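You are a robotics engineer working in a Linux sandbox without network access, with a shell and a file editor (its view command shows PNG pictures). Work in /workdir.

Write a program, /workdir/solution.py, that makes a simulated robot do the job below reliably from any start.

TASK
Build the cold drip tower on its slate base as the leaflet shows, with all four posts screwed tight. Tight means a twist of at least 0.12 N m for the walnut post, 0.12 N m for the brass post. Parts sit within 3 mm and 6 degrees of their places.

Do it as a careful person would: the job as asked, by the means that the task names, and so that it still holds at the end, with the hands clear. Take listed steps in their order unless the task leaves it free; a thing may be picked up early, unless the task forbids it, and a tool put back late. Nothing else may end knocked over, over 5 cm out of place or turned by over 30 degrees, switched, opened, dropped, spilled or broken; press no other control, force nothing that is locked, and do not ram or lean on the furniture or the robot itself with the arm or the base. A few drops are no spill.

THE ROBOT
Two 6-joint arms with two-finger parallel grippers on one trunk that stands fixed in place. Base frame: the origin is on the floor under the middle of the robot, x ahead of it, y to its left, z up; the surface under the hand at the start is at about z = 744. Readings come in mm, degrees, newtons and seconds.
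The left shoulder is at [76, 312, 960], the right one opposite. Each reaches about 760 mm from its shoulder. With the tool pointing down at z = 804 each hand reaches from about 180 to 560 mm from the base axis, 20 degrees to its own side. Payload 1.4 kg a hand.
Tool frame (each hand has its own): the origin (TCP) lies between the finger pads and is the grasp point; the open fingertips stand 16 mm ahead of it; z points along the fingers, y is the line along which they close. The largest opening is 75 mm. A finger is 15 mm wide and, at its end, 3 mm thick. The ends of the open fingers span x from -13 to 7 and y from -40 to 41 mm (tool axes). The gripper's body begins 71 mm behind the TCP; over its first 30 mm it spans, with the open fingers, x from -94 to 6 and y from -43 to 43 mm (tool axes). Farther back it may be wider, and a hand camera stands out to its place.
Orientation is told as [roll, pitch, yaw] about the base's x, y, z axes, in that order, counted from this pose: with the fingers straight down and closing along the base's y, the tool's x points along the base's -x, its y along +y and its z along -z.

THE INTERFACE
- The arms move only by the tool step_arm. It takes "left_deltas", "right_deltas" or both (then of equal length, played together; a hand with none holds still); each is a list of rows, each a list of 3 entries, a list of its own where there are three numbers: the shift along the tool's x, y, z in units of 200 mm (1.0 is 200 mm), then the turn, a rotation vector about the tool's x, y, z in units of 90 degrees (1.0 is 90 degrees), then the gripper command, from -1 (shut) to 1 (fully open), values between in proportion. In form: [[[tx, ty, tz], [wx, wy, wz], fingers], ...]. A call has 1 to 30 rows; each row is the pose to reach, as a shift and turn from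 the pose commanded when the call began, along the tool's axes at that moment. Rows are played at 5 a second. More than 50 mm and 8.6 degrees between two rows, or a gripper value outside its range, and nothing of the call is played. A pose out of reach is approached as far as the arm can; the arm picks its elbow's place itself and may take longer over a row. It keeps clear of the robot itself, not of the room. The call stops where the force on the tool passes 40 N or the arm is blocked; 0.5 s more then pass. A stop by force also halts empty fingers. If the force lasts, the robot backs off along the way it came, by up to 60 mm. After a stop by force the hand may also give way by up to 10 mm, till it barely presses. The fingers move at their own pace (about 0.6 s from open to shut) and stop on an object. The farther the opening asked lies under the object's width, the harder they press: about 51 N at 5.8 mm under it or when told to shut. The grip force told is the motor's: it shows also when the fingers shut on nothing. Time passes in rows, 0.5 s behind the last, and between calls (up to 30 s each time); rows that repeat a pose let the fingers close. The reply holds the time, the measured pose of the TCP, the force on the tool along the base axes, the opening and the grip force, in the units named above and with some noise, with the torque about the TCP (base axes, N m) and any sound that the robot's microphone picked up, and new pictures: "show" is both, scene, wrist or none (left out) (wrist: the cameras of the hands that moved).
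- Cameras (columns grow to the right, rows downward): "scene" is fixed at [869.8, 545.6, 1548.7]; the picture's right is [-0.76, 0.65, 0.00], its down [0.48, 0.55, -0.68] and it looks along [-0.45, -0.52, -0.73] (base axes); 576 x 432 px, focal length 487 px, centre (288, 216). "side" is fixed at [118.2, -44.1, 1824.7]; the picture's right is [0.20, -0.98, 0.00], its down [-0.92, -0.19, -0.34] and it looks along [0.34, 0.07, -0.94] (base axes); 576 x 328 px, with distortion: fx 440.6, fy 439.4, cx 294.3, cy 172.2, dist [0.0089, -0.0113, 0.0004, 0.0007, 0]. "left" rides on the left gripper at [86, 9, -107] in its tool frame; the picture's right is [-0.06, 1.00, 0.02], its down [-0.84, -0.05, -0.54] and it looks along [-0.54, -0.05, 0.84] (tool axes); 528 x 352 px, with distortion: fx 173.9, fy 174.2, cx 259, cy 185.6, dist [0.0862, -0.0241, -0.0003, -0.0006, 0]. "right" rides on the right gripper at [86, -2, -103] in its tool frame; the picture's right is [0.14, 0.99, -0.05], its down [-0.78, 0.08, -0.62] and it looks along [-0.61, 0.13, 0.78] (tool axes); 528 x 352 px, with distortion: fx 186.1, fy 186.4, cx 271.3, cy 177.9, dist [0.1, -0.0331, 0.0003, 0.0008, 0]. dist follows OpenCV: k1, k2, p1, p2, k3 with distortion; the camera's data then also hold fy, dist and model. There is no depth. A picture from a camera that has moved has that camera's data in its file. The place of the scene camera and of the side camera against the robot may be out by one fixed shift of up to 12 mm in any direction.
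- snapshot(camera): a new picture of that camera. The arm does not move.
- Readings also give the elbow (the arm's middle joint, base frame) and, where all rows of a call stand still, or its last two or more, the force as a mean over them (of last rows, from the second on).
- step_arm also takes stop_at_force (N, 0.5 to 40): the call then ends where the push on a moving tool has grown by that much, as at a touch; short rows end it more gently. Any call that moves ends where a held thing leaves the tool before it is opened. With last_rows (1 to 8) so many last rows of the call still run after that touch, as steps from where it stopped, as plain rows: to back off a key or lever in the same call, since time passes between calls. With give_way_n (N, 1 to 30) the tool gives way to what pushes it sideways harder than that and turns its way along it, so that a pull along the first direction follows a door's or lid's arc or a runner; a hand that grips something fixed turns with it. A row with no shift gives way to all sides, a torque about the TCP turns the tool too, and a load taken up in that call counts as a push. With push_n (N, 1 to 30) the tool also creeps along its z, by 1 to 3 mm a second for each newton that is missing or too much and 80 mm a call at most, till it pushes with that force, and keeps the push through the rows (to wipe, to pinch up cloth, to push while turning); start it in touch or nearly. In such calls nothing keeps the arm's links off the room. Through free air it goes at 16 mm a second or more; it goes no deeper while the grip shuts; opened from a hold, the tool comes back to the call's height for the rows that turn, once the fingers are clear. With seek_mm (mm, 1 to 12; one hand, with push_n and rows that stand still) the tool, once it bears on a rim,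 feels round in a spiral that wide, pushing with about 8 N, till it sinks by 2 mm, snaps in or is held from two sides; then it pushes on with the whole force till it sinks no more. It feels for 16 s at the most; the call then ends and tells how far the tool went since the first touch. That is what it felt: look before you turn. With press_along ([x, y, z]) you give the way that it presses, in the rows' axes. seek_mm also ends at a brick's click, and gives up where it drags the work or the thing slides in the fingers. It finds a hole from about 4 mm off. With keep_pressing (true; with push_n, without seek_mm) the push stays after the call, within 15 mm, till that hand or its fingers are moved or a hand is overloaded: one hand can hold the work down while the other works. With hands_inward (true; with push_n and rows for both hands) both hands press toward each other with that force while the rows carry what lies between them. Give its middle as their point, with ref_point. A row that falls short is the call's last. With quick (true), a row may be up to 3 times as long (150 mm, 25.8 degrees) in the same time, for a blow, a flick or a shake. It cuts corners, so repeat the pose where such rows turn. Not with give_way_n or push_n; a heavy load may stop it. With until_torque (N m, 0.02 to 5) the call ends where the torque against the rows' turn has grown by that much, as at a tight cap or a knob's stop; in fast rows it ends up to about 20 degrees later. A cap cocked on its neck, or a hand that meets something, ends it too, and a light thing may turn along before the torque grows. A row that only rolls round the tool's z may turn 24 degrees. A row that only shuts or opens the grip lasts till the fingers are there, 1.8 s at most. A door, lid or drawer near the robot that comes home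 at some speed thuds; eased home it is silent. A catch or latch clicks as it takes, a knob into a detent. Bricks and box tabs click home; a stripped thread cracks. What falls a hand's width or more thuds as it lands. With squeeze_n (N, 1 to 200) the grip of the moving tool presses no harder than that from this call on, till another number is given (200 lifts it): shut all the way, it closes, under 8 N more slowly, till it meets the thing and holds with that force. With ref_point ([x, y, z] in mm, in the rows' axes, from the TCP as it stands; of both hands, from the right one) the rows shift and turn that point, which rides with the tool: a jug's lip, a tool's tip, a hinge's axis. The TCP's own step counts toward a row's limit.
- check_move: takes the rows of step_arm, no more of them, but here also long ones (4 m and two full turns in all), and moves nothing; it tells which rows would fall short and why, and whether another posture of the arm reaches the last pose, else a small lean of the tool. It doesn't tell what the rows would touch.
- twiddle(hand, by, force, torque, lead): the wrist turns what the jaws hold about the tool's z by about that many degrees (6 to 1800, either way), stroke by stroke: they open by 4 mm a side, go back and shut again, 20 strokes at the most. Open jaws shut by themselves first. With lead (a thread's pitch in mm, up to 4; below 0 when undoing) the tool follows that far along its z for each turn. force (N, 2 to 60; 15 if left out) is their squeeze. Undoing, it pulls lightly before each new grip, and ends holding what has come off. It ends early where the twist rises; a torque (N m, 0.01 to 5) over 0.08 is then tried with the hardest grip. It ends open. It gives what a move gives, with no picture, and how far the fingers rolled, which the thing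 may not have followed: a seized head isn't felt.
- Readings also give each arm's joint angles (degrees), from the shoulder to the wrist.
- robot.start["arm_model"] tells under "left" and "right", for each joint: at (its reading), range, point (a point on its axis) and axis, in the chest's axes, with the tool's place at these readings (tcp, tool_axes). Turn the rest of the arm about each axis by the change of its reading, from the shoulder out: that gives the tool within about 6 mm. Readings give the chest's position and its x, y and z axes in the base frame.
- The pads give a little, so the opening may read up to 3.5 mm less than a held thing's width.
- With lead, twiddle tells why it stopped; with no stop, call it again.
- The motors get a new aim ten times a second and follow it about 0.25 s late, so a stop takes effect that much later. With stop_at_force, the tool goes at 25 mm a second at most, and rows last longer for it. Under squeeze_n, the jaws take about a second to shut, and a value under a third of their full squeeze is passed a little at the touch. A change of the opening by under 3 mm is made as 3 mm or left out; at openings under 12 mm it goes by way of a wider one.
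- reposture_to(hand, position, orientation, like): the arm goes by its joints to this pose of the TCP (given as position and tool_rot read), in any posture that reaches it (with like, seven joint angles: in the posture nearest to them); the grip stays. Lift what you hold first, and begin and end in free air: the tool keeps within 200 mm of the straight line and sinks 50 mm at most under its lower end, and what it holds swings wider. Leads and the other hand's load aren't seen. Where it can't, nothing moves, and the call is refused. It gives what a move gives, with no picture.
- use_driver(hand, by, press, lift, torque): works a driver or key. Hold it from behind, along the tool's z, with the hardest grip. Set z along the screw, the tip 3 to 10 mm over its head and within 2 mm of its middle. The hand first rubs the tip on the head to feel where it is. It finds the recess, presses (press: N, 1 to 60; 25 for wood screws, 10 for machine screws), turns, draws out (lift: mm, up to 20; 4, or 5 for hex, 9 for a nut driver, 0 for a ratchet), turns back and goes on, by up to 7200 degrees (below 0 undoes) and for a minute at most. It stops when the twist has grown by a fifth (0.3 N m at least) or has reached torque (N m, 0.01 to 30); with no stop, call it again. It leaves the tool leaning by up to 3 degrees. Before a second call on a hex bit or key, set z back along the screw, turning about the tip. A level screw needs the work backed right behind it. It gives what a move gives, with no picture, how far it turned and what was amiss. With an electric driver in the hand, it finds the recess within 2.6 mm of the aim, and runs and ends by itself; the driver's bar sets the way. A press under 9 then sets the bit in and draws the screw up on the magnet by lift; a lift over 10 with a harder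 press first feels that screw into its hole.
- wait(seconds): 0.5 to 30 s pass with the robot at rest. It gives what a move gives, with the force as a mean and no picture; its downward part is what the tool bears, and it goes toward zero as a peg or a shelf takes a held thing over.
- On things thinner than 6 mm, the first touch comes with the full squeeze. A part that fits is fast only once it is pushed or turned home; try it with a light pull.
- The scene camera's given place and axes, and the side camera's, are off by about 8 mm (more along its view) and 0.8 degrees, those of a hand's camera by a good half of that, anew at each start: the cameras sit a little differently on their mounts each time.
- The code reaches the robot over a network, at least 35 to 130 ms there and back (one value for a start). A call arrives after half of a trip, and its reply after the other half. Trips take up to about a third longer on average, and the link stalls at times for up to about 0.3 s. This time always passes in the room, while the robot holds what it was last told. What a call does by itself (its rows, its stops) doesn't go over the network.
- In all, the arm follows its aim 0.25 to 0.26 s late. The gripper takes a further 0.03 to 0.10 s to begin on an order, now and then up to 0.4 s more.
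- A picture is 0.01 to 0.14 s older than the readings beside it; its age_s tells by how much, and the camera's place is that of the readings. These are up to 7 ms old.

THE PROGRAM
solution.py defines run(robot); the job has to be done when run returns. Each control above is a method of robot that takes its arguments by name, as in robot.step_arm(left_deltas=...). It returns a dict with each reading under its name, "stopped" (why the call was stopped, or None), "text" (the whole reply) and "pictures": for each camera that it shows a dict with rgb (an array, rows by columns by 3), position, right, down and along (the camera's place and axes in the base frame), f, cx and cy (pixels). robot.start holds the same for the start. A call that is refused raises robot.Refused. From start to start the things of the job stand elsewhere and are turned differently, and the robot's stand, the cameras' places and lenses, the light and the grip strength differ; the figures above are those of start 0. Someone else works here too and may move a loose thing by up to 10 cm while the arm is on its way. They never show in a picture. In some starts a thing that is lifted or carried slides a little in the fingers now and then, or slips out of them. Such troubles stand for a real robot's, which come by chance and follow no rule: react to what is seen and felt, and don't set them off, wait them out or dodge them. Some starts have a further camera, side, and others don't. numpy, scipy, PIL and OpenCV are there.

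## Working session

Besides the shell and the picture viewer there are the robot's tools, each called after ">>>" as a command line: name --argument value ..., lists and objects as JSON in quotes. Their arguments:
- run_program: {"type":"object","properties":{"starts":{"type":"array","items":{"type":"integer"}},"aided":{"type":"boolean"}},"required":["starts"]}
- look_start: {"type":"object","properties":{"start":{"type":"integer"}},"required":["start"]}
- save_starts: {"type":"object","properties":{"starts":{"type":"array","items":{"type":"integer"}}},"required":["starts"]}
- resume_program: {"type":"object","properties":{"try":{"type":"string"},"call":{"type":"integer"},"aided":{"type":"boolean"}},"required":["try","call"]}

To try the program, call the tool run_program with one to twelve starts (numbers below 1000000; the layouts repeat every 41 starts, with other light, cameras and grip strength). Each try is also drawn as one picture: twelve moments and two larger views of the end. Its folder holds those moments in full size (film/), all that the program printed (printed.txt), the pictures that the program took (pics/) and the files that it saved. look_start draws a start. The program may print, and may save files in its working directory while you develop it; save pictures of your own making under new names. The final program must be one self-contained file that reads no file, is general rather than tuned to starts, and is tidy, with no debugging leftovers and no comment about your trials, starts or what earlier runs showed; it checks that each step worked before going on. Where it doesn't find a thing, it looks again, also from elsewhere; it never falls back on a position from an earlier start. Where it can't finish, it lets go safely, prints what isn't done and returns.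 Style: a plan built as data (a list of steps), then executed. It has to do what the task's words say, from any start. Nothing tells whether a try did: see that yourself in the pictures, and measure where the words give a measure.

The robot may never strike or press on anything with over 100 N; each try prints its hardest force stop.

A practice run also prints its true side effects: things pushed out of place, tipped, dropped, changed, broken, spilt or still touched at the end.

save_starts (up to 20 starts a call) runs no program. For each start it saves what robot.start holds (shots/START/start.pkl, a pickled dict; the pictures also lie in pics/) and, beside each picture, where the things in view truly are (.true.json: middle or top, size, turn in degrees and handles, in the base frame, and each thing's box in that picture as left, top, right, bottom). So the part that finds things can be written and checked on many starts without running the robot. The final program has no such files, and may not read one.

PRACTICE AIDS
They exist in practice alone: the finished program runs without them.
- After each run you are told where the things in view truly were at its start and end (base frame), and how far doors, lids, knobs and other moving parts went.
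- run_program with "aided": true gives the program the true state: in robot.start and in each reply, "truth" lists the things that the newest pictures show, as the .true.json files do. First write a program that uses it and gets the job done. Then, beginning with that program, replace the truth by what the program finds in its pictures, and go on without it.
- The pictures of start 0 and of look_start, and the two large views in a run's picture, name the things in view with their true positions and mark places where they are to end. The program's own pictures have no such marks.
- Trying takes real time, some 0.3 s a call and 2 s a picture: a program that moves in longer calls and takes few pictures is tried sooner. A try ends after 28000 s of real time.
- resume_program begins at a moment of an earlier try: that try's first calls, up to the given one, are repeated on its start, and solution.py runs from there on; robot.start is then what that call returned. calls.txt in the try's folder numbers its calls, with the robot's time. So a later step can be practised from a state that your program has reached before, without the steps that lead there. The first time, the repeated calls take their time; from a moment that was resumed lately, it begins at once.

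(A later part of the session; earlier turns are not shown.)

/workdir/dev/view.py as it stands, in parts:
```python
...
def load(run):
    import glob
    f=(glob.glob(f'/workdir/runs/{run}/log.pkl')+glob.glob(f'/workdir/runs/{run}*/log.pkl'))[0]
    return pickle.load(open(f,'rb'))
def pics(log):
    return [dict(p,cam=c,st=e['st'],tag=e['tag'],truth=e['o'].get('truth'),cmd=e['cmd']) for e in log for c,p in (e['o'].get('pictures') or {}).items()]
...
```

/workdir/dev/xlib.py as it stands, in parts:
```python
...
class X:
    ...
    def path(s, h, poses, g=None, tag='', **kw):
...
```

```bash
cd /workdir && cat src/c_vision.py
```

```text
# ---------------------------------------------------------------- pictures

ROBOT_SOLIDS = np.array([block((-120, -400, 825), (150, 400, 895)), block((-60, -60, 0), (60, 60, 1800))])


@dataclass
class Posture:
    """An arm's readings, and what turns them into true joint angles."""
    joints: np.ndarray
    opening: float
    terms: np.ndarray
    slack: np.ndarray


def posture_of(hand, reply, command):
    joints = read_joints(hand, reply)
    load = gravity_torques(hand, joints)
    terms = [np.ones(6), load, np.tanh(load / 0.05), np.tanh((command - joints) / 0.4)]
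    return Posture(joints, reply[hand + "_gripper_width"], np.hstack([np.diag(t) for t in terms]), np.zeros(6))


TERM_SPREAD = np.array([[1.5, 2.0, 2.0, 2.0, 2.0, 2.5], [0.01, 0.15, 0.2, 0.7, 1.0, 0.5],
                        [0.01, 0.1, 0.1, 0.2, 0.2, 0.1], [0.2, 0.05, 0.05, 0.1, 0.15, 0.2]]).ravel()
MOUNT_SPREAD = np.array([3.0, 3.0, 3.0, 0.4, 0.4, 0.4])
SLACK_SPREAD = np.array([0.1, 0.1, 0.1, 0.15, 0.15, 0.15])


class View:
    """A picture from a hand camera, with the postures of both arms at that time."""

    def __init__(self, hand, picture, postures):
        self.hand, self.postures, self.posture = hand, postures, postures[hand]
        self.rgb = np.asarray(picture["rgb"], np.uint8)
        self.smooth = cv2.GaussianBlur(self.rgb.astype(np.float32), (0, 0), 0.6)
        self.size = np.array(self.rgb.shape[1::-1])
        self.focus = np.array([picture["f"], picture.get("fy", picture["f"])])
        self.centre = np.array([picture["cx"], picture["cy"]]) - 0.5
        self.lens = np.array(picture.get("dist", np.zeros(5)), float)
        r2 = np.linspace(0, 3, 100) ** 2
        rising = 1 + 3 * self.lens[0] * r2 + 5 * self.lens[1] * r2 ** 2 > 0.5
        self.field = r2[np.cumprod(rising) > 0][-1]
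        self.pose = np.eye(4)
        self.free = np.ones(self.rgb.shape[:2], np.uint8)

    @property
    def eye(self):
        return self.pose[:3, 3]

    def project(self, points):
        """Pixels of the points, and whether they fall inside the picture."""
        local = (points - self.eye) @ self.pose[:3, :3]
        depth = np.maximum(local[..., 2], 1e-3)
        x, y = local[..., 0] / depth, local[..., 1] / depth
        r2 = x * x + y * y
        ahead = r2 < self.field
        r2 = np.minimum(r2, self.field)
        k1, k2, p1, p2 = self.lens[:4]
        gain = 1 + r2 * (k1 + k2 * r2) + 2 * (p1 * y + p2 * x) * ahead
        pixels = np.stack([x * gain + p2 * r2, y * gain + p1 * r2], axis=-1) * self.focus + self.centre
        return pixels, ahead & np.all((pixels > 2) & (pixels < self.size - 3), axis=-1)

    def rays(self, pixels):
        """Directions of the pixels in the camera's frame."""
        flat = ((pixels - self.centre) / self.focus).reshape(-1, 1, 2)
        flat = cv2.undistortPointsIter(flat, np.eye(3), self.lens, None, None, (3, 30, 1e-7))
        return unit(np.c_[flat[:, 0], np.ones(len(flat))])

    def lookup(self, image, pixels):
        index = np.clip(np.rint(pixels), 0, self.size - 1).astype(int)
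        return image[index[..., 1], index[..., 0]]

    def sees(self, points):
        pixels, inside = self.project(points)
        return pixels, inside & (self.lookup(self.free, pixels) > 0)

    def colours(self, pixels):
        spots = pixels.reshape(len(pixels), -1, 2).astype(np.float32)
        found = cv2.remap(self.smooth, spots, None, cv2.INTER_CUBIC, borderMode=cv2.BORDER_REPLICATE)
        return found.reshape(pixels.shape[:-1] + (3,))

    def mask_gripper(self, tool, margin):
        self.free[:] = 1
        for corners in gripper_hulls(self.posture.opening):
            pixels = np.clip(self.project(placed(tool, corners))[0], -3000, 3000)
            cv2.fillConvexPoly(self.free, cv2.convexHull(np.rint(pixels).astype(np.int32)), 0)
        self.free = cv2.erode(self.free, np.ones((2 * margin + 1,) * 2, np.uint8))

    def trace(self, samples):
        """Edge samples in the picture: pixels, outward normals, length per mm, and trust."""
        points = samples[..., 0, :]
        pixels = self.project(points)[0]
        along, first, second = ((self.project(points + 0.1 * samples[..., k, :])[0] - pixels) * 10
                                for k in (1, 2, 3))
        normals = unit(along)[..., ::-1] * (1, -1)
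        first, second = np.sum(first * normals, axis=-1), np.sum(second * normals, axis=-1)
        normals *= np.where(first + second > 0, -1, 1)[..., None]
        border = first * second > 0
        narrow = np.minimum(np.abs(first), np.abs(second))
        broad = np.maximum(np.abs(first), np.abs(second))
        trust = np.where(border, np.clip(broad / 4, 0.2, 1), 0.6 * np.clip(narrow - 3, 0, 1))
        return pixels, normals, norm(along), trust, border


class Sighting:
    """The edges that a view shows near the expected outline of one thing."""

    PEAKS = 4
    NOISE = 0.55

    def __init__(self, view, samples, spacing, origin, links, covariance, least_reach):
        pixels, normals, stretch, trust, border = view.trace(samples)
        keep = trust > 0.1
        self.pixels, self.normals, self.points = pixels[keep], normals[keep], samples[keep, 0]
        self.border = border[keep]
        self.trust = (trust * np.minimum(stretch * spacing / 2.5, 1))[keep]
        gradient = np.stack([np.sum((view.project(self.points + 0.1 * axis)[0] - self.pixels) * self.normals, axis=1)
                             for axis in np.eye(3)], axis=1) * 10
        arms = self.points - origin
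        self.slopes = np.c_[gradient, np.cross(arms, gradient) * RAD, np.sum(arms * gradient, axis=1) / 100,
                            self.normals, self.border]
        self.view, self.links = view, links
        own = self.slopes[:, :7]
        doubt = np.sqrt(np.sum(own @ (links @ covariance @ links.T) * own, axis=1))
        self.doubt = max(np.percentile(doubt, 80) if keep.any() else 0, least_reach)
        self.moved = np.zeros(len(own))
        self.looseness = 0.2 + 0.3 * min(self.doubt, 3)
        self.support = 0.0

    def search(self):
        """Find the strongest edges across the outline and slide the outline onto them."""
        reach = min(np.ceil(2.5 * self.doubt + 2), 14)
        steps = np.arange(-reach - 1, reach + 1.1, 0.5)
        sideways = self.normals[:, ::-1] * (1, -1)
        grid = (self.pixels[:, None, None] + self.normals[:, None, None] * steps[:, None, None]
                + sideways[:, None, None] * np.array([-1.2, 0, 1.2])[:, None])
        strip = self.view.colours(grid)
        line = strip.mean(axis=2)
        rise = norm(line[:, 2:] - line[:, :-2])
        slant = norm(strip[:, 1:-1, 2] - strip[:, 1:-1, 0]) / 2.4
        before, here, after = rise[:, :-2], rise[:, 1:-1], rise[:, 2:]
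        strength = here ** 2 / (here ** 2 + 16) / (1 + (2.2 * slant[:, 1:-1] / (here + 1)) ** 4)
        strength *= here / (cv2.dilate(rise, np.ones((1, 13), np.uint8))[:, 1:-1] + 1e-6)
        strength *= (here > before) & (here >= after)
        place = steps[2:-2] + 0.25 * (after - before) / np.maximum(2 * here - before - after, 1e-6)
        best = np.argsort(-strength, axis=1)[:, :self.PEAKS]
        self.strengths = np.take_along_axis(strength, best, axis=1)
        self.offsets = np.clip(np.take_along_axis(place, best, axis=1), -20, 20)
        if self.doubt > 0.7:
            span = np.arange(-reach + 2, reach - 1.9)
            slides = np.array(list(product(span, span)))
            fit = self._matches(slides @ self.normals.T, 1.0).max(axis=-1) @ self.trust / self.trust.sum()
            self.moved = self.normals @ slides[np.argmax(fit - 0.015 * norm(slides) ** 2 / self.doubt ** 2)]

    def _matches(self, moved, width):
        return self.strengths * np.exp(-0.5 * ((self.offsets - moved[..., None]) / width) ** 2)

    def equations(self, width):
        """Normal equations for the state, with this picture's own small shift and blur taken out."""
        matches = self._matches(self.moved, width)
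        total = matches.sum(axis=1) + 1e-9
        aims = np.sum(matches * self.offsets, axis=1) / total
        weighted = self.slopes.T * (self.trust * total / (total + 0.15) / self.NOISE ** 2)
        matrix, vector = weighted @ self.slopes, weighted @ aims
        own = matrix[7:, 7:] + np.diag(np.array([self.looseness, self.looseness, 0.15]) ** -2)
        self.own = np.linalg.solve(own, np.c_[matrix[7:, :7], vector[7:]])
        reduced = np.c_[matrix[:7, :7], vector[:7]] - matrix[:7, 7:] @ self.own
        return reduced[:, :7], reduced[:, 7]

    def follow(self, step):
        change = self.links @ step
        own = self.own[:, 7] - self.own[:, :7] @ change
        self.moved = self.slopes @ np.r_[change, own]
        self.looseness = np.sqrt(0.12 ** 2 + 0.35 * own[:2] @ own[:2])
        matches = self._matches(self.slopes[:, :7] @ change, 0.9).max(axis=1)
        weights = self.trust * np.where(self.border, 1, 0.3)
        self.support = np.minimum(1.5 * matches, 1) @ weights / weights.sum()


# ------------------------------------------------------------- world model

@dataclass(eq=False)
class Thing:
    """A part; while a hand holds it, its pose is in that tool's frame."""
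    shape: Shape
    pose: np.ndarray
    slot: slice
    holder: str = None
    built: bool = False


class World:
    """One joint estimate of the arms' errors, the cameras' mounts, the parts' scale and poses."""

    ARM = len(TERM_SPREAD)
    SCALE = 0

    def __init__(self, start):
        self.scale = 1.0
        self.table = None
        self.things = []
        self.covariance = np.array([[5.0 ** 2]])
        self.errors, self.mounts, self.error_slots, self.mount_slots = {}, {}, {}, {}
        for hand in SIDE:
            picture = start["pictures"][hand]
            camera = shift(picture["position"])
            axes = np.transpose([picture["right"], picture["down"], picture["along"]])
            camera[:3, :3] = Rotation.from_matrix(axes).as_matrix()
            self.mounts[hand] = inverse(read_pose(hand, start)) @ camera
            self.errors[hand] = np.zeros(self.ARM)
            self.error_slots[hand] = self._new_slot(TERM_SPREAD)
            self.mount_slots[hand] = self._new_slot(MOUNT_SPREAD)

    def _new_slot(self, spread):
        slot = slice(len(self.covariance), len(self.covariance) + len(spread))
        self.covariance = np.pad(self.covariance, (0, len(spread)))
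        self.loosen(slot, spread)
        return slot

    def loosen(self, slot, spread, axes=np.eye(4)):
        """Add doubt to a slot; for a pose, along the axes of the given frame."""
        turning = np.kron(np.eye(2), axes[:3, :3]) if len(spread) == 6 else np.eye(len(spread))
        self.covariance[slot, slot] += turning @ np.diag(np.square(spread)) @ turning.T

    def add(self, shape, pose, spread):
        self.things.append(Thing(shape, pose, self._new_slot(spread)))
        return self.things[-1]

    def reset(self, thing, pose, spread, holder=None):
        thing.pose, thing.holder = pose, holder
        self.covariance[thing.slot] = 0
        self.covariance[:, thing.slot] = 0
        self.loosen(thing.slot, spread)

    def true_joints(self, hand, posture):
        return posture.joints + posture.terms @ self.errors[hand] + posture.slack

    def tool(self, hand, posture):
        return forward(hand, self.true_joints(hand, posture))

    def pose_of(self, thing, postures):
        return self.tool(thing.holder, postures[thing.holder]) @ thing.pose if thing.holder else thing.pose

    def solids(self, shape, pose):
        return shape.solids * (1, 1, 1, self.scale) @ inverse(pose)

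    def aim(self, view, margin=2):
        """Set the view's camera pose and gripper mask from the present estimate."""
        tool = self.tool(view.hand, view.posture)
        view.pose = tool @ self.mounts[view.hand]
        view.mask_gripper(tool, margin)

    def outline(self, shape, poses, eye, stride):
        """Edge samples of a shape at each pose, in the base frame."""
        eyes = np.einsum("nij,ni->nj", poses[:, :3, :3], eye - poses[:, :3, 3]) / self.scale
        samples, seen = shape.outline(eyes, stride)
        samples = rotated(poses[:, None], samples) * self.scale
        samples[:, :, 0] += poses[:, None, :3, 3]
        return samples, seen

    def behind_other_arm(self, view, points):
        hand = OTHER[view.hand]
        posture = view.postures[hand]
        balls = arm_balls(link_frames(hand, self.true_joints(hand, posture)),
                          hand_balls(posture.opening, self.mounts[hand]))
        centres, spots = balls[:, :3] - view.eye, points - view.eye
        along = unit(spots) @ centres.T
        crossed = norm(centres) ** 2 - along ** 2 < (balls[:, 3] + 3) ** 2
        return np.any(crossed & (along > 0) & (along < norm(spots)[..., None] + 3), axis=-1)


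class Adjustment:
    """Least-squares update of the world model from a set of views."""

    def __init__(self, world, views):
        self.world, self.views = world, views
        self.postures = list({id(p): p for view in views for hand, p in view.postures.items()
                              if hand == view.hand or any(t.holder == hand for t in world.things)}.values())
        self.known = len(world.covariance)
        self.covariance = np.pad(world.covariance, (0, 6 * len(self.postures)))
        self.covariance[self.known:, self.known:] = np.diag(np.tile(SLACK_SPREAD ** 2, len(self.postures)))
        self.prior = np.linalg.inv(self.covariance)
        self.gone = np.concatenate([np.zeros(self.known)] + [p.slack for p in self.postures])

    def _slack_slot(self, posture):
        first = self.known + 6 * [id(p) for p in self.postures].index(id(posture))
        return slice(first, first + 6)

    def tool_links(self, hand, posture):
        """How the tool twists about the base's origin as the state changes."""
        joints = self.world.true_joints(hand, posture)
        slope = twist_transfer(forward(hand, joints)[:3, 3], np.zeros(3)) @ jacobian(hand, joints)
        links = np.zeros((6, len(self.gone)))
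        links[:, self.world.error_slots[hand]] = slope @ posture.terms
        links[:, self._slack_slot(posture)] = slope
        return links

    def rider_links(self, tool, pose, slot):
        """The same for something whose pose is kept in the tool's frame."""
        links = np.zeros((6, len(self.gone)))
        links[:, slot] = twist_transfer((tool @ pose)[:3, 3], np.zeros(3)) @ np.kron(np.eye(2), tool[:3, :3])
        return links

    def mount_links(self, view):
        world = self.world
        return self.rider_links(world.tool(view.hand, view.posture), world.mounts[view.hand],
                                world.mount_slots[view.hand])

    def solve(self, terms):
        """The step of the state that best meets the (links, matrix, vector) terms."""
        matrix, vector = self.prior.copy(), -self.prior @ self.gone
        for links, own_matrix, own_vector in terms:
            used = np.flatnonzero(links.any(axis=0))
            links = links[:, used]
            matrix[np.ix_(used, used)] += links.T @ own_matrix @ links
            vector[used] += links.T @ own_vector
        self.information = matrix
        return np.linalg.solve(matrix, vector)

    def apply(self, step):
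        world = self.world
        self.gone += step
        world.scale *= 1 + step[world.SCALE] / 100
        for hand in SIDE:
            world.errors[hand] = world.errors[hand] + step[world.error_slots[hand]]
            world.mounts[hand] = twisted(world.mounts[hand], step[world.mount_slots[hand]])
        for thing in world.things:
            thing.pose = twisted(thing.pose, step[thing.slot])
        for posture in self.postures:
            posture.slack = posture.slack + step[self._slack_slot(posture)]
        self.covariance = np.linalg.inv(self.information)
        known = self.covariance[:self.known, :self.known]
        world.covariance = (known + known.T) / 2
        for view in self.views:
            world.aim(view)

    def _sighting(self, view, samples, spacing, origin, links, scaled, least_reach):
        links = np.r_[twist_transfer(np.zeros(3), origin) @ links, np.zeros((1, len(self.gone)))]
        links[6, self.world.SCALE] = scaled
        sighting = Sighting(view, samples, spacing, origin, links, self.covariance, least_reach)
        if sighting.trust.sum() < 3:
            return None
        sighting.search()
        return sighting

    def _finger_sightings(self, view, least_reach):
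        tool = self.world.tool(view.hand, view.posture)
        samples = rotated(tool, finger_edges(view.posture.opening))
        samples[:, 0] += tool[:3, 3]
        samples = samples[view.project(samples[:, 0])[1]]
        yield None, self._sighting(view, samples, EDGE_STEP, tool[:3, 3], -self.mount_links(view), 0, least_reach)

    def _thing_sightings(self, view, things, least_reach):
        world = self.world
        camera_links = self.tool_links(view.hand, view.posture) + self.mount_links(view)
        poses = {thing: world.pose_of(thing, view.postures) for thing in world.things}
        middles = {t: placed(poses[t], EZ * t.shape.height / 2) - view.eye for t in world.things}
        sizes = {t: np.arcsin(min(1, 1.1 * np.hypot(t.shape.radius, t.shape.height / 2) / norm(middles[t])))
                 for t in world.things}
        for thing in things:
            pose, distance = poses[thing], norm(middles[thing])
            if distance > 3.4 * view.focus[0] + 100 or middles[thing] @ view.pose[:3, 2] < 0:
                continue
            stride = max(1, int(2.0 * distance / view.focus[0] / EDGE_STEP))
            samples, seen = world.outline(thing.shape, pose[None], view.eye, stride)
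            samples = samples[seen & view.sees(samples[:, :, 0])[1]]
            if len(samples) < 4:
                continue
            blockers = [world.solids(t.shape, poses[t]) for t in world.things
                        if t is not thing and not t.shape.clear
                        and unit(middles[t]) @ unit(middles[thing]) > np.cos(sizes[t] + sizes[thing])]
            samples = samples[~hidden(np.concatenate(blockers + [ROBOT_SOLIDS]), samples[:, 0], view.eye, 0.8)
                              & ~world.behind_other_arm(view, samples[:, 0])]
            if thing.holder:
                posture = view.postures[thing.holder]
                links = (self.tool_links(thing.holder, posture)
                         + self.rider_links(world.tool(thing.holder, posture), thing.pose, thing.slot))
            else:
                links = self.rider_links(np.eye(4), pose, thing.slot)
            yield thing, self._sighting(view, samples, EDGE_STEP * stride, pose[:3, 3], links - camera_links, 1,
                                        least_reach)

    def fit_edges(self, things, fingers=False, rounds=2):
        """Fit the outlines of the things; returns the sightings of each."""
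        found = []
        for view in self.views:
            self.world.aim(view)
        for count in range(rounds):
            least_reach = 0.3 if count else 0.6
            found = [pair for view in self.views for pair in self._thing_sightings(view, things, least_reach)]
            if fingers:
                found += [pair for view in self.views for pair in self._finger_sightings(view, least_reach)]
            found = [(thing, sighting) for thing, sighting in found if sighting]
            for width in (1.0, 0.7, 0.6) if count else (1.8, 1.4, 1.1, 0.9, 0.7):
                step = self.solve((s.links, *s.equations(width)) for _, s in found)
                for _, sighting in found:
                    sighting.follow(step)
            self.apply(step)
        return {thing: [s for t, s in found if t is thing] for thing in things + [None]}

    def fit_features(self, matches):
        """Make matched picture features agree with the cameras' poses."""
        for width in (0.08, 0.05, 0.03, 0.015, 0.008, 0.005, 0.003, 0.003):
            links = {view: twist_transfer(np.zeros(3), view.eye)
                     @ (self.tool_links(view.hand, view.posture) + self.mount_links(view)) for view in self.views}
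            terms = []
            for first, second, a, b in matches:
                a, b, line = rotated(first.pose, a), rotated(second.pose, b), first.eye - second.eye
                normal = np.cross(a, b)
                turn_a, turn_b = np.cross(a, np.cross(b, line)), np.cross(b, np.cross(line, a))
                size = np.hypot(norm(turn_a), norm(turn_b))
                miss = normal @ line / size
                normal -= np.outer(normal @ unit(line), unit(line))
                slopes = np.c_[normal, turn_a * RAD, -normal, turn_b * RAD] / size[:, None]
                weighted = slopes.T / (1 + (miss / width) ** 2) ** 2 / max(width, 0.012) ** 2
                terms.append((np.r_[links[first], links[second]], weighted @ slopes, -weighted @ miss))
            self.apply(self.solve(terms))


def match_features(world, views):
    """Pairs of views with the rays of the features that both show."""
    detector = cv2.SIFT_create(900, contrastThreshold=0.012, enable_precise_upscale=True)
    features = {}
    for view in views:
        world.aim(view, margin=8)
        keys, codes = detector.detectAndCompute(cv2.cvtColor(view.rgb, cv2.COLOR_RGB2GRAY), view.free)
        if len(keys) > 10:
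            rays = view.rays(np.array([key.pt for key in keys]))
            spots = placed(view.pose, rays * 2000)
            keep = view.project(spots)[1] & ~world.behind_other_arm(view, spots)
            if keep.sum() > 10:
                features[view] = rays[keep], np.sqrt(codes / codes.sum(axis=1, keepdims=True))[keep]
    matches = []
    for first, second in combinations(features, 2):
        likeness = features[first][1] @ features[second][1].T
        partner = likeness.argmax(axis=1)
        gaps = 1 + np.partition(-likeness, 1, axis=1)[:, :2]
        good = (gaps[:, 0] < 0.6 * gaps[:, 1]) & (likeness.argmax(axis=0)[partner] == np.arange(len(partner)))
        if good.sum() >= 10 and norm(first.eye - second.eye) > 30:
            matches.append((first, second, features[first][0][good], features[second][0][partner[good]]))
    return matches
```

```bash
cd /workdir && cat dev/xlib.py dev/off.py dev/view.py dev/build.py tmp/truth.py dev/t1.py
```

```text
import pickle, time
import numpy as np, cv2
from scipy.spatial.transform import Rotation as Ro
np.set_printoptions(precision=2, suppress=True, linewidth=200)
R0 = np.diag([-1., 1., -1.])
SIDE = {'left': 1, 'right': -1}
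def rot(v): return cv2.Rodrigues(np.asarray(v, float))[0]
def rvec(R): return Ro.from_matrix(R).as_rotvec()
def Rz(a): return rot([0, 0, np.radians(a)])
def Ry(a): return rot([0, np.radians(a), 0])
def Rx(a): return rot([np.radians(a), 0, 0])
def tool_R(az, tilt, side=0): return Rz(az) @ Ry(-tilt) @ Rx(side) @ R0
def read_R(rpy): return Ro.from_euler('xyz', rpy, degrees=True).as_matrix() @ R0
RT = np.array([[0, 0, 1.], [0, 1, 0], [-1, 0, 0]])
def own(h, q):
    s = SIDE[h]
    return np.array([-s * q[0], q[1], q[3] - 90, q[4], s * (q[5] - 90), -s * q[6]])
def fk(h, a, full=False):
    p = np.array([60., 300 * SIDE[h], 960]); P = []; A = []
    R = np.eye(3)
    for k, (ax, off) in enumerate([(2, (20, 0, 0)), (1, (0, 0, 264)), (1, (245, 0, 60)), (1, (74, 0, 0)), (2, (0, 0, 0)), (0, (166.25, 0, -44))]):
        P.append(p); A.append(R[:, ax])
        R = R @ rot(np.eye(3)[ax] * np.radians(a[k])); p = p + R @ off
    return (p, R @ RT, np.array(P), np.array(A)) if full else (p, R @ RT)
LO = np.array([-140, -88, -76, -88, -88, -118.]); HI = np.array([140, 118, 85, 88, 88, 118.])
def ik(h, p, R):
    W = p - R @ [44, 0, 166.25] - [60, 300 * SIDE[h], 960]
    a1 = np.arctan2(W[1], W[0]); r = np.hypot(W[0], W[1]) - 20
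    M = rot([0, 0, -a1]) @ R @ RT.T
    a5 = np.arcsin(M[1, 0]); t = np.arctan2(-M[2, 0], M[0, 0]); a6 = np.arctan2(-M[1, 2], M[1, 1])
    x = r - 74 * np.cos(t); z = W[2] + 74 * np.sin(t)
    L = np.hypot(245, 60); d = np.hypot(x, z)
    c = (d * d - 264 ** 2 - L * L) / (2 * 264 * L)
    if abs(c) > 1: return None
    b = np.arccos(c); a2 = np.arctan2(x, z) - np.arctan2(L * np.sin(b), 264 + L * np.cos(b))
    a3 = b - np.arctan2(245, 60)
    a = np.degrees([a1, a2, a3, t - a2 - a3, a5, a6])
    return a if np.all(a >= LO) and np.all(a <= HI) else None
class X:
    def __init__(s, robot):
        s.r = robot; s.last = robot.start; s.log = []
        s.cmd = {h: s.pose(h) for h in SIDE}
        s.g = {h: robot.start[h + '_gripper_width'] / 37.5 - 1 if robot.start[h + '_finger_force'] < 2 else -1 for h in SIDE}
        s.rec('start', robot.start)
    def pose(s, h): return np.array(s.last[h + '_position']), read_R(s.last[h + '_tool_rot'])
    def rec(s, tag, o):
        if 'left_position' in o: s.last = o
        s.log.append(dict(tag=tag, o=o, st={k: v for k, v in s.last.items() if k not in ('pictures', 'truth', 'text')}, cmd=dict(s.cmd)))
        return o
    def rows(s, h, poses, g):
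        p0, R0_ = s.cmd[h]
        return [[(R0_.T @ (p - p0) / 200).tolist(), (rvec(R0_.T @ R) / (np.pi / 2)).tolist(), float(g)] for p, R in poses]
    def path(s, h, poses, g=None, tag='', **kw):
        if g is not None: s.g[h] = g
        out = [s.cmd[h]]
        for p, R in poses:
            p0, Ra = out[-1]; v = rvec(Ra.T @ R); n = int(max(np.linalg.norm(p - p0) / 48, np.linalg.norm(v) / .145)) + 1
            out += [(p0 + (p - p0) * k / n, Ra @ rot(v * k / n)) for k in range(1, n + 1)]
        poses = out[1:]
        for i in range(0, len(poses), 30):
            ch = poses[i:i + 30]
            o = s.r.step_arm(**{h + '_deltas': s.rows(h, ch, s.g[h])}, **kw)
            s.cmd[h] = ch[-1]
            s.rec(tag, o)
            if o['stopped']:
                print('STOPPED', tag, o['stopped']); s.cmd[h] = s.pose(h); break
        return o
    def go(s, h, p, R=None, g=None, step=30, hold=0, tag='', **kw):
        p0, R0_ = s.cmd[h]; p = np.array(p, float); R = R0_ if R is None else R
        if ik(h, p, R) is None: print('NO IK', h, p, tag)
        v = rvec(R0_.T @ R)
        n = int(max(1, np.ceil(np.linalg.norm(p - p0) / step), np.ceil(np.degrees(np.linalg.norm(v)) / 8)))
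        return s.path(h, [(p0 + (p - p0) * k / n, R0_ @ rot(v * k / n)) for k in range(1, n + 1)] + [(p, R)] * hold, g, tag, **kw)
    def snap(s, cam, tag=''):
        return s.rec(tag, s.r.snapshot(camera=cam))
    def show(s, h, tag=''):
        p, R = s.pose(h); o = s.last
        print(tag, h, 't', o['time'], 'p', p, 'err', p - s.cmd[h][0], 'rerr', np.degrees(rvec(R @ s.cmd[h][1].T)), 'F', o[h + '_ft_force'], 'T', o[h + '_torque'], 'w', o[h + '_gripper_width'], o[h + '_finger_force'])
    def save(s):
        pickle.dump(s.log, open('log.pkl', 'wb'))
def jac(h, a):
    p, R, P, A = fk(h, a, True)
    return np.r_[np.cross(A, p - P).T * np.pi / 180, A.T]
def joints(h, o):
    a = own(h, o[h + '_joint angles']); p, R = fk(h, a)
    e = np.r_[np.array(o[h + '_position']) - p, np.degrees(rvec(read_R(o[h + '_tool_rot']) @ R.T))]
    J = jac(h, a); W = np.array([1 / .06 ** 2] * 3 + [1 / .035 ** 2] * 3)
    return a + np.linalg.solve(J.T @ (J * W[:, None]) + np.eye(6) / .03 ** 2, J.T @ (W * e))
import sys,time; sys.path.insert(0,'/workdir/dev')
import sol
from sol import *; from view import *; from plot import plot
np.set_printoptions(precision=2, suppress=True, linewidth=200)
def xviews(L,tags):
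    V=[]
    for p in pics(L):
        if p['tag'] in tags and p['cam'] in SIDE:
            po={}
            for h in SIDE:
                T=np.eye(4);T[:3,3],T[:3,:3]=p['cmd'][h]; po[h]=posture_of(h,p['st'],backward(h,T))
            V.append(View(p['cam'],p,po))
    return V
SH={s.name:s for s in vars(sol).values() if isinstance(s,Shape)}; SH['slate tower base']=BASE
def draw(view,S,sc=3,crop=None):
    im=cv2.resize(view.rgb,None,fx=sc,fy=sc,interpolation=cv2.INTER_CUBIC)
    for t,l in S.items():
        for s in l:
            if s.view is view:
                m=s._matches(s.moved,.8).max(1)
                for p,n,d,q in zip(s.pixels,s.normals,s.moved,m):
                    cv2.circle(im,tuple(np.rint(((p+n*d+.5)*sc-.5)).astype(int)),1,(0,255,0) if q>.3 else (255,0,255),-1)
    im=im[::-1,::-1]
    if crop: im=im[int(crop[1]*sc):int(crop[3]*sc),int(crop[0]*sc):int(crop[2]*sc)]
    return np.ascontiguousarray(im)
def tri(obs):
    A=np.zeros((3,3));b=np.zeros(3)
    for v,(x,y) in obs:
        d=rotated(v.pose,v.rays(np.array([[527.-x,351.-y]])))[0]; M=np.eye(3)-np.outer(d,d); A+=M;b+=M@v.eye
    return np.linalg.solve(A,b)
import sys,pickle,numpy as np,cv2
def load(run):
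    import glob
    f=(glob.glob(f'/workdir/runs/{run}/log.pkl')+glob.glob(f'/workdir/runs/{run}*/log.pkl'))[0]
    return pickle.load(open(f,'rb'))
def pics(log):
    return [dict(p,cam=c,st=e['st'],tag=e['tag'],truth=e['o'].get('truth'),cmd=e['cmd']) for e in log for c,p in (e['o'].get('pictures') or {}).items()]
def grid(ims,cols,out):
    h=max(i.shape[0] for i in ims);w=max(i.shape[1] for i in ims)
    S=np.zeros((h*((len(ims)+cols-1)//cols),w*cols,3),np.uint8)
    for k,i in enumerate(ims): S[k//cols*h:k//cols*h+i.shape[0],k%cols*w:k%cols*w+i.shape[1]]=i
    cv2.imwrite(out,S[:,:,::-1])
if __name__=='__main__':
    P=pics(load(sys.argv[1])); sc=float(sys.argv[2]); cols=int(sys.argv[3]); crop=[int(v) for v in sys.argv[4].split(',')] if ',' in sys.argv[4] else None
    ims=[]
    for k in sys.argv[5:]:
        p=P[int(k)];im=p['rgb']
        if p['cam'] in('left','right'): im=im[::-1,::-1]
        if crop: im=im[crop[1]:crop[3],crop[0]:crop[2]]
        im=cv2.resize(np.ascontiguousarray(im),None,fx=sc,fy=sc,interpolation=cv2.INTER_CUBIC)
        cv2.putText(im,f"{k} {p['tag']}",(3,14),0,0.5,(255,255,0)); ims.append(im)
    grid(ims,cols,'/workdir/tmp/a.png')
import sys,glob
s='\n\n'.join(open(f).read().rstrip('\n')+'\n' for f in sorted(glob.glob('/workdir/src/*.py')))
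open('/workdir/dev/sol.py','w').write(s)
open('/workdir/solution.py','w').write(s+''.join('\n\n'+open(f).read() for f in sys.argv[1:]))
import json,glob,pickle,numpy as np
def truth(s):
    out=[]
    for f in glob.glob(f'/workdir/shots/{s}/pics/*.true.json'):
        for t in json.load(open(f))['things']:
            if not any(o['name']==t['name'] and o.get('centre')==t.get('centre') and o.get('top')==t.get('top') for o in out): out.append(t)
    return out
from off import *
L=load('009'); V=xviews(L,['scan','near']); w=World(L[0]['o'])
t=time.time(); M=match_features(w,V); print(len(V),len(M),time.time()-t)
Adjustment(w,V).fit_features(M); print(time.time()-t)
for h in SIDE: print(w.errors[h].reshape(-1,6), w.mounts[h][:3,3])
pickle.dump((w,V),open('tmp/w009.pkl','wb'))
S=Adjustment(w,[V[0],V[13]]).fit_edges([],True,1)
grid([draw(V[0],S,2.5,(50,0,420,200)),draw(V[13],S,2.5,(100,0,470,200)),draw(V[32],S,1.75),draw(V[30],S,1.75)],2,'tmp/a.png')
```

View /workdir/start0/pics/000_scene.png

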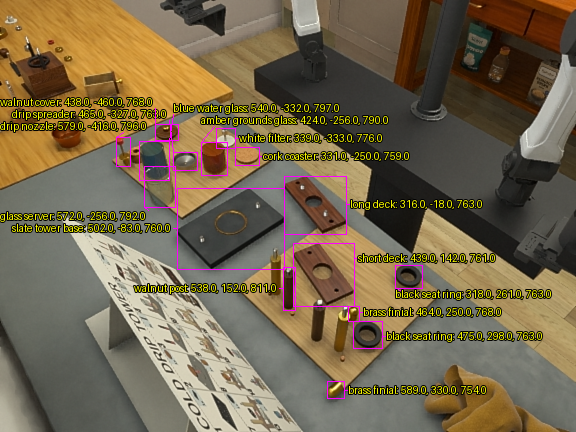

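```bash
cd /workdir && ls runs tmp && cat dev/e4.py && python3 - <<'E'
import sys; sys.path.insert(0,'dev')
from view import *
L=load('009')
for t in L[0]['o']['truth']: print(t)
P=pics(load('004'))
print([(i,p['tag'],p['cam']) for i,p in enumerate(P)])
E
```

```text
runs:
004_start82
005_start1
005_start14
005_start4
006_start1
007_start1
008_start1
009_start82

tmp:
a.png
b.png
layout.py
sba_005_start1.pkl
sba_005_start14.pkl
sba_005_start4.pkl
sheet.py
truth.py
w009.pkl
def run(robot):
    x = X(robot)
    def shot(h,p,R,tag,g=None):
        p=np.array(p,float); a=ik(h,p,R)
        if a is None or a[2]<-62: return False
        x.go(h,p,R,hold=2,g=g); x.snap(h,tag); return True
    for h in SIDE:
        s=SIDE[h]
        for xx,y,z,az,t in [(270,440,950,0,0),(400,450,945,-20,5),(490,400,945,-60,10),(480,260,945,0,20),(370,250,945,40,0),(260,250,945,0,-5),(260,60,945,-10,0),(380,60,945,-70,0),(470,100,945,40,10),(520,60,1000,-30,45),(450,150,1080,-50,40),(270,440,1000,30,0)]:
            if not shot(h,(xx,y*s,z),tool_R(az*s,t),'scan',g=1): print('no',xx,y)
    x.go('right',(380,-200,1060),tool_R(60,40),g=1)
    x.go('left',(380,110,1000),tool_R(0,0),g=-1)
    for p,az,t in [((400,-10,1090),80,45),((420,0,1130),80,45),((400,-60,1150),70,55)]: shot('right',p,tool_R(az,t),'grip')
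    x.go('left',(380,110,1000),tool_R(0,0),g=1)
    shot('right',(400,-10,1080),tool_R(80,45),'grip')
    x.go('right',(400,-60,1100),tool_R(80,45))
    for az,t in [(-45,10),(-90,10),(60,0)]:
        x.go('left',(380,130,990),tool_R(az,t),hold=2); x.snap('right','grip')
    x.go('right',(270,-440,1000),tool_R(-30,0))
    rng=np.random.default_rng(2)
    for h,T in (('left',[(318,261,810),(316,-18,815),(439,142,830),(440,280,840),(538,152,915),(540,260,915),(430,-70,825)]),('right',[(500,-83,820),(331,-250,850),(339,-333,840),(424,-256,865),(465,-340,865),(438,-460,825),(540,-332,880),(579,-416,875),(572,-256,870)])):
        for p in T:
            n=0
            for k in range(200):
                q=np.array(p)+[*rng.uniform(-10,10,2),0]; R=tool_R(rng.uniform(-90,90) if p[2]>845 or p[0]<350 else rng.uniform(-50,50),rng.uniform(0,45) if p[2]>860 else rng.uniform(15,35))
                a=ik(h,q,R)
                if a is None or a[2]<-58: continue
                c=x.cmd[h][0]; x.go(h,(c[0],c[1],max(c[2],920)));x.go(h,(q[0],q[1],920),R)
                shot(h,q,R,'near'); n+=1
                if n==2: break
        c=x.cmd[h][0]; x.go(h,(c[0]-30,c[1],950)); x.go(h,(270,440*SIDE[h],1000),tool_R(30*SIDE[h],0))
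    x.save()
{'name': 'slate tower base', 'centre': [502.0, -83.0, 760.0], 'size': [201.0, 127.0, 33.0], 'yaw': -179.0, 'tilt': 0, 'foot_top_z': [744.0, 777.0]}
{'name': 'cork coaster', 'centre': [331.0, -250.0, 759.0], 'size': [60.0, 60.0, 10.0], 'yaw': -11.0, 'tilt': 0, 'foot_top_z': [755.0, 764.0]}
{'name': 'glass server', 'centre': [572.0, -256.0, 792.0], 'size': [59.0, 58.0, 74.0], 'yaw': 155.0, 'tilt': 0, 'foot_top_z': [755.0, 829.0]}
{'name': 'long deck', 'centre': [316.0, -18.0, 763.0], 'size': [180.0, 61.0, 24.0], 'yaw': 77.0, 'tilt': 4, 'foot_top_z': [744.0, 781.0]}
{'name': 'short deck', 'centre': [439.0, 142.0, 761.0], 'size': [135.0, 61.0, 13.0], 'yaw': -103.0, 'tilt': 0, 'foot_top_z': [755.0, 767.0]}
{'name': 'black seat ring', 'centre': [318.0, 261.0, 763.0], 'size': [51.0, 51.0, 17.0], 'yaw': -67.0, 'tilt': 0, 'foot_top_z': [755.0, 772.0]}
{'name': 'brass finial', 'centre': [589.0, 330.0, 754.0], 'size': [20.0, 20.0, 27.0], 'yaw': 95.0, 'tilt': 88, 'foot_top_z': [739.0, 768.0]}
{'name': 'black seat ring', 'centre': [475.0, 298.0, 763.0], 'size': [51.0, 51.0, 17.0], 'yaw': 105.0, 'tilt': 0, 'foot_top_z': [755.0, 772.0]}
{'name': 'brass finial', 'centre': [464.0, 250.0, 768.0], 'size': [20.0, 20.0, 27.0], 'yaw': -123.0, 'tilt': 0, 'foot_top_z': [755.0, 782.0]}
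{'name': 'amber grounds glass', 'centre': [424.0, -256.0, 790.0], 'size': [57.0, 57.0, 70.0], 'yaw': 109.0, 'tilt': 0, 'foot_top_z': [755.0, 824.0]}
{'name': 'white filter', 'centre': [339.0, -333.0, 776.0], 'size': [48.0, 48.0, 43.0], 'yaw': -89.0, 'tilt': 0, 'foot_top_z': [755.0, 798.0]}
{'name': 'drip spreader', 'centre': [465.0, -327.0, 763.0], 'size': [59.0, 59.0, 16.0], 'yaw': -97.0, 'tilt': 0, 'foot_top_z': [755.0, 771.0]}
{'name': 'blue water glass', 'centre': [540.0, -332.0, 797.0], 'size': [57.0, 57.0, 85.0], 'yaw': 148.0, 'tilt': 0, 'foot_top_z': [755.0, 839.0]}
{'name': 'drip nozzle', 'centre': [579.0, -416.0, 796.0], 'size': [25.0, 25.0, 82.0], 'yaw': -89.0, 'tilt': 0, 'foot_top_z': [755.0, 837.0]}
{'name': 'walnut cover', 'centre': [438.0, -460.0, 768.0], 'size': [58.0, 58.0, 27.0], 'yaw': -60.0, 'tilt': 0, 'foot_top_z': [755.0, 782.0]}
{'name': 'walnut post', 'centre': [538.0, 152.0, 811.0], 'size': [21.0, 21.0, 114.0], 'yaw': 96.0, 'tilt': 0, 'foot_top_z': [755.0, 868.0]}
[(0, 'start', 'scene'), (1, 'start', 'right'), (2, 'start', 'left'), (3, 'start', 'side'), (4, '', 'left'), (5, '', 'left'), (6, '', 'left'), (7, '', 'left'), (8, '', 'left'), (9, '', 'left'), (10, '', 'left'), (11, '', 'left'), (12, '', 'left'), (13, '', 'left'), (14, '', 'left'), (15, '', 'left'), (16, '', 'left'), (17, '', 'left'), (18, '', 'left'), (19, '', 'left'), (20, '', 'right'), (21, '', 'right'), (22, '', 'right'), (23, '', 'right'), (24, '', 'right'), (25, '', 'right'), (26, '', 'right'), (27, '', 'right')]
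```

```bash
cd /workdir && python3 - <<'E'
import sys; sys.path.insert(0,'dev')
from view import *
P=pics(load('009'))
print([(i,p['tag'],p['cam'][0]) for i,p in enumerate(P)])
E
python3 dev/view.py 009 1.0 3 - 36 38 40 42 44 46 52 54 56 58 60 62 64 66 67
```

```text
[(0, 'start', 's'), (1, 'start', 'r'), (2, 'start', 'l'), (3, 'start', 's'), (4, 'scan', 'l'), (5, 'scan', 'l'), (6, 'scan', 'l'), (7, 'scan', 'l'), (8, 'scan', 'l'), (9, 'scan', 'l'), (10, 'scan', 'l'), (11, 'scan', 'l'), (12, 'scan', 'l'), (13, 'scan', 'l'), (14, 'scan', 'l'), (15, 'scan', 'l'), (16, 'scan', 'r'), (17, 'scan', 'r'), (18, 'scan', 'r'), (19, 'scan', 'r'), (20, 'scan', 'r'), (21, 'scan', 'r'), (22, 'scan', 'r'), (23, 'scan', 'r'), (24, 'scan', 'r'), (25, 'scan', 'r'), (26, 'scan', 'r'), (27, 'scan', 'r'), (28, 'grip', 'r'), (29, 'grip', 'r'), (30, 'grip', 'r'), (31, 'grip', 'r'), (32, 'grip', 'r'), (33, 'grip', 'r'), (34, 'near', 'l'), (35, 'near', 'l'), (36, 'near', 'l'), (37, 'near', 'l'), (38, 'near', 'l'), (39, 'near', 'l'), (40, 'near', 'l'), (41, 'near', 'l'), (42, 'near', 'l'), (43, 'near', 'l'), (44, 'near', 'l'), (45, 'near', 'l'), (46, 'near', 'l'), (47, 'near', 'l'), (48, 'near', 'r'), (49, 'near', 'r'), (50, 'near', 'r'), (51, 'near', 'r'), (52, 'near', 'r'), (53, 'near', 'r'), (54, 'near', 'r'), (55, 'near', 'r'), (56, 'near', 'r'), (57, 'near', 'r'), (58, 'near', 'r'), (59, 'near', 'r'), (60, 'near', 'r'), (61, 'near', 'r'), (62, 'near', 'r'), (63, 'near', 'r'), (64, 'near', 'r'), (65, 'near', 'r')]Traceback (most recent call last):
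  File "/workdir/dev/view.py", line 17, in <module>
    p=P[int(k)];im=p['rgb']
      ~^^^^^^^^
IndexError: list index out of range
```

View /workdir/tmp/a.png

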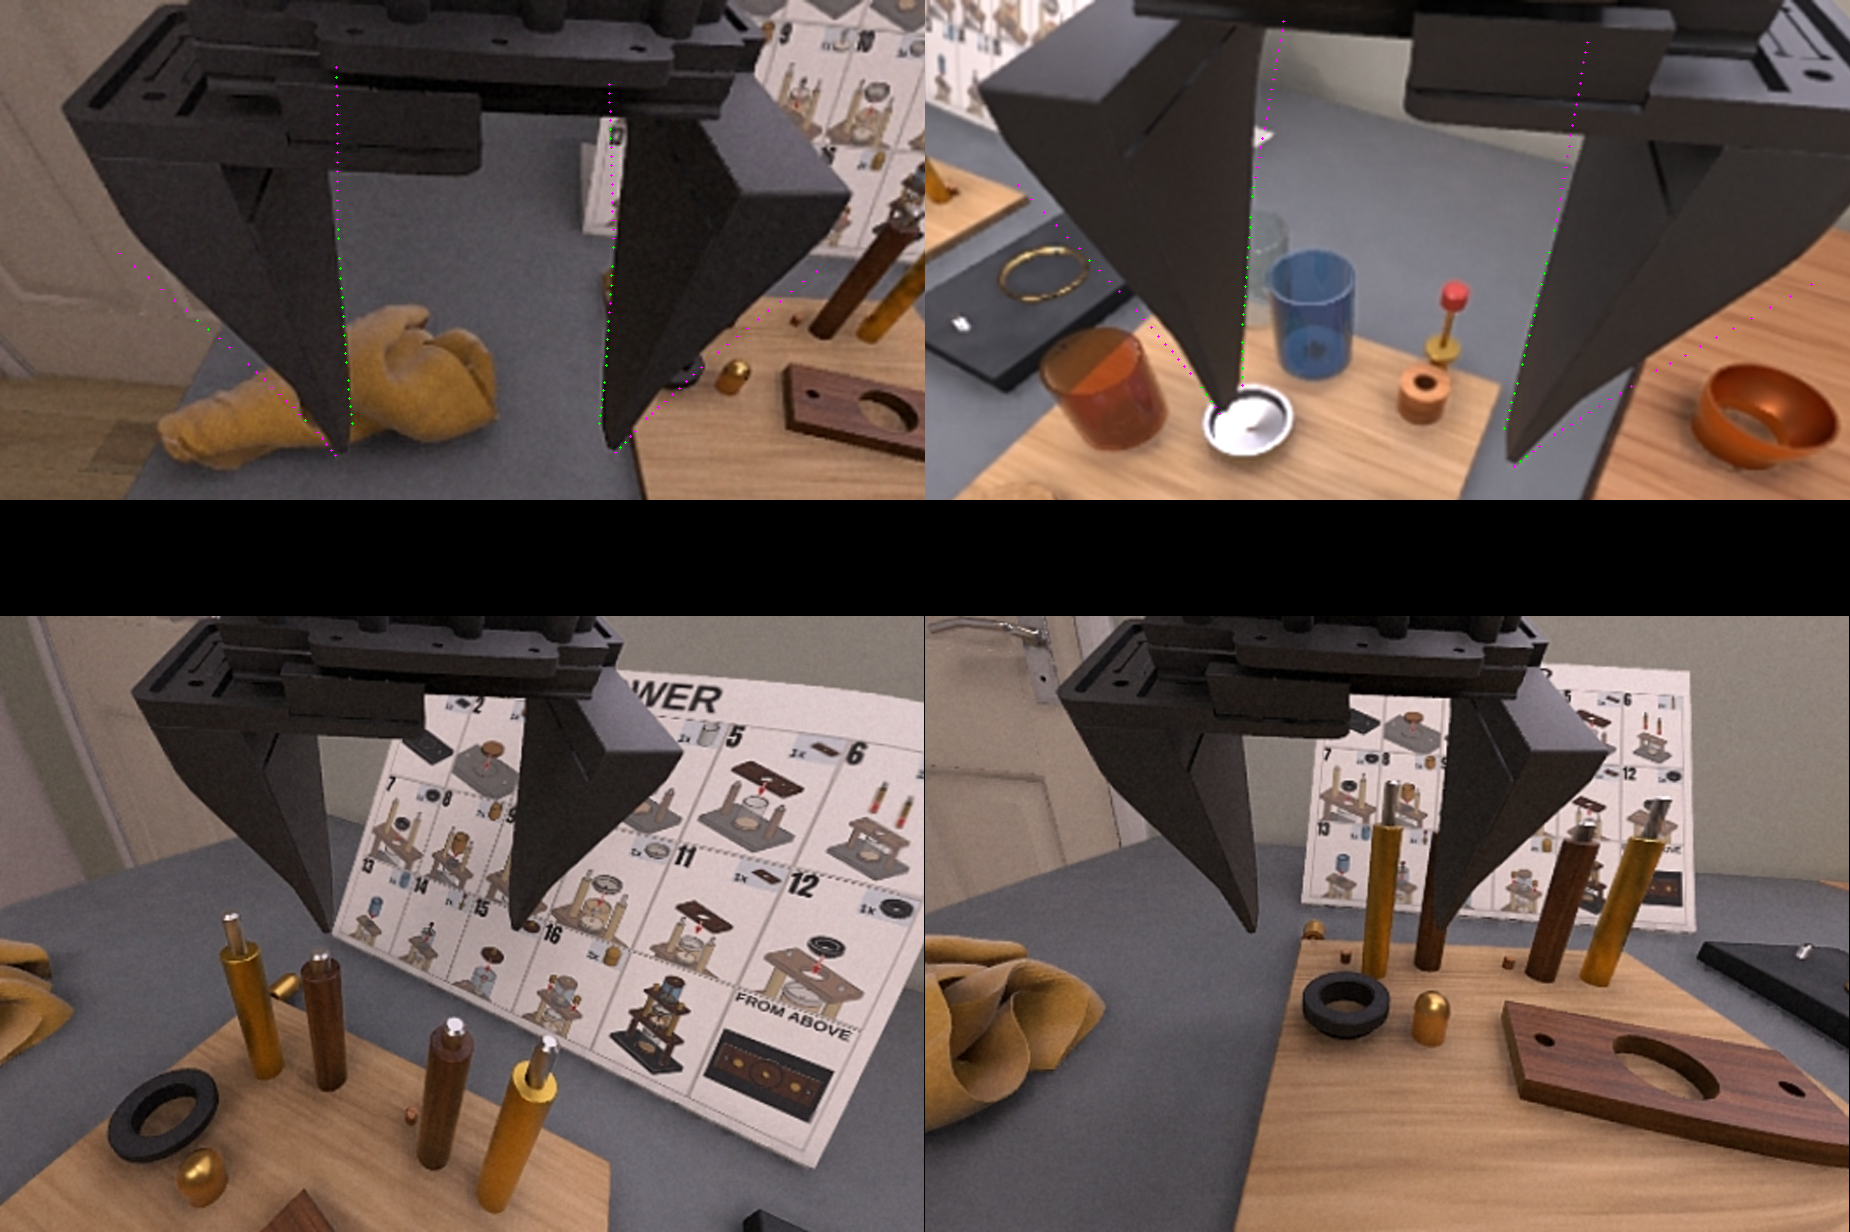

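```bash
cd /workdir && python3 dev/view.py 009 1.2 3 - 36 46 48 50 52 54 56 58 60 62 63 64
```

```text
(no output)
```

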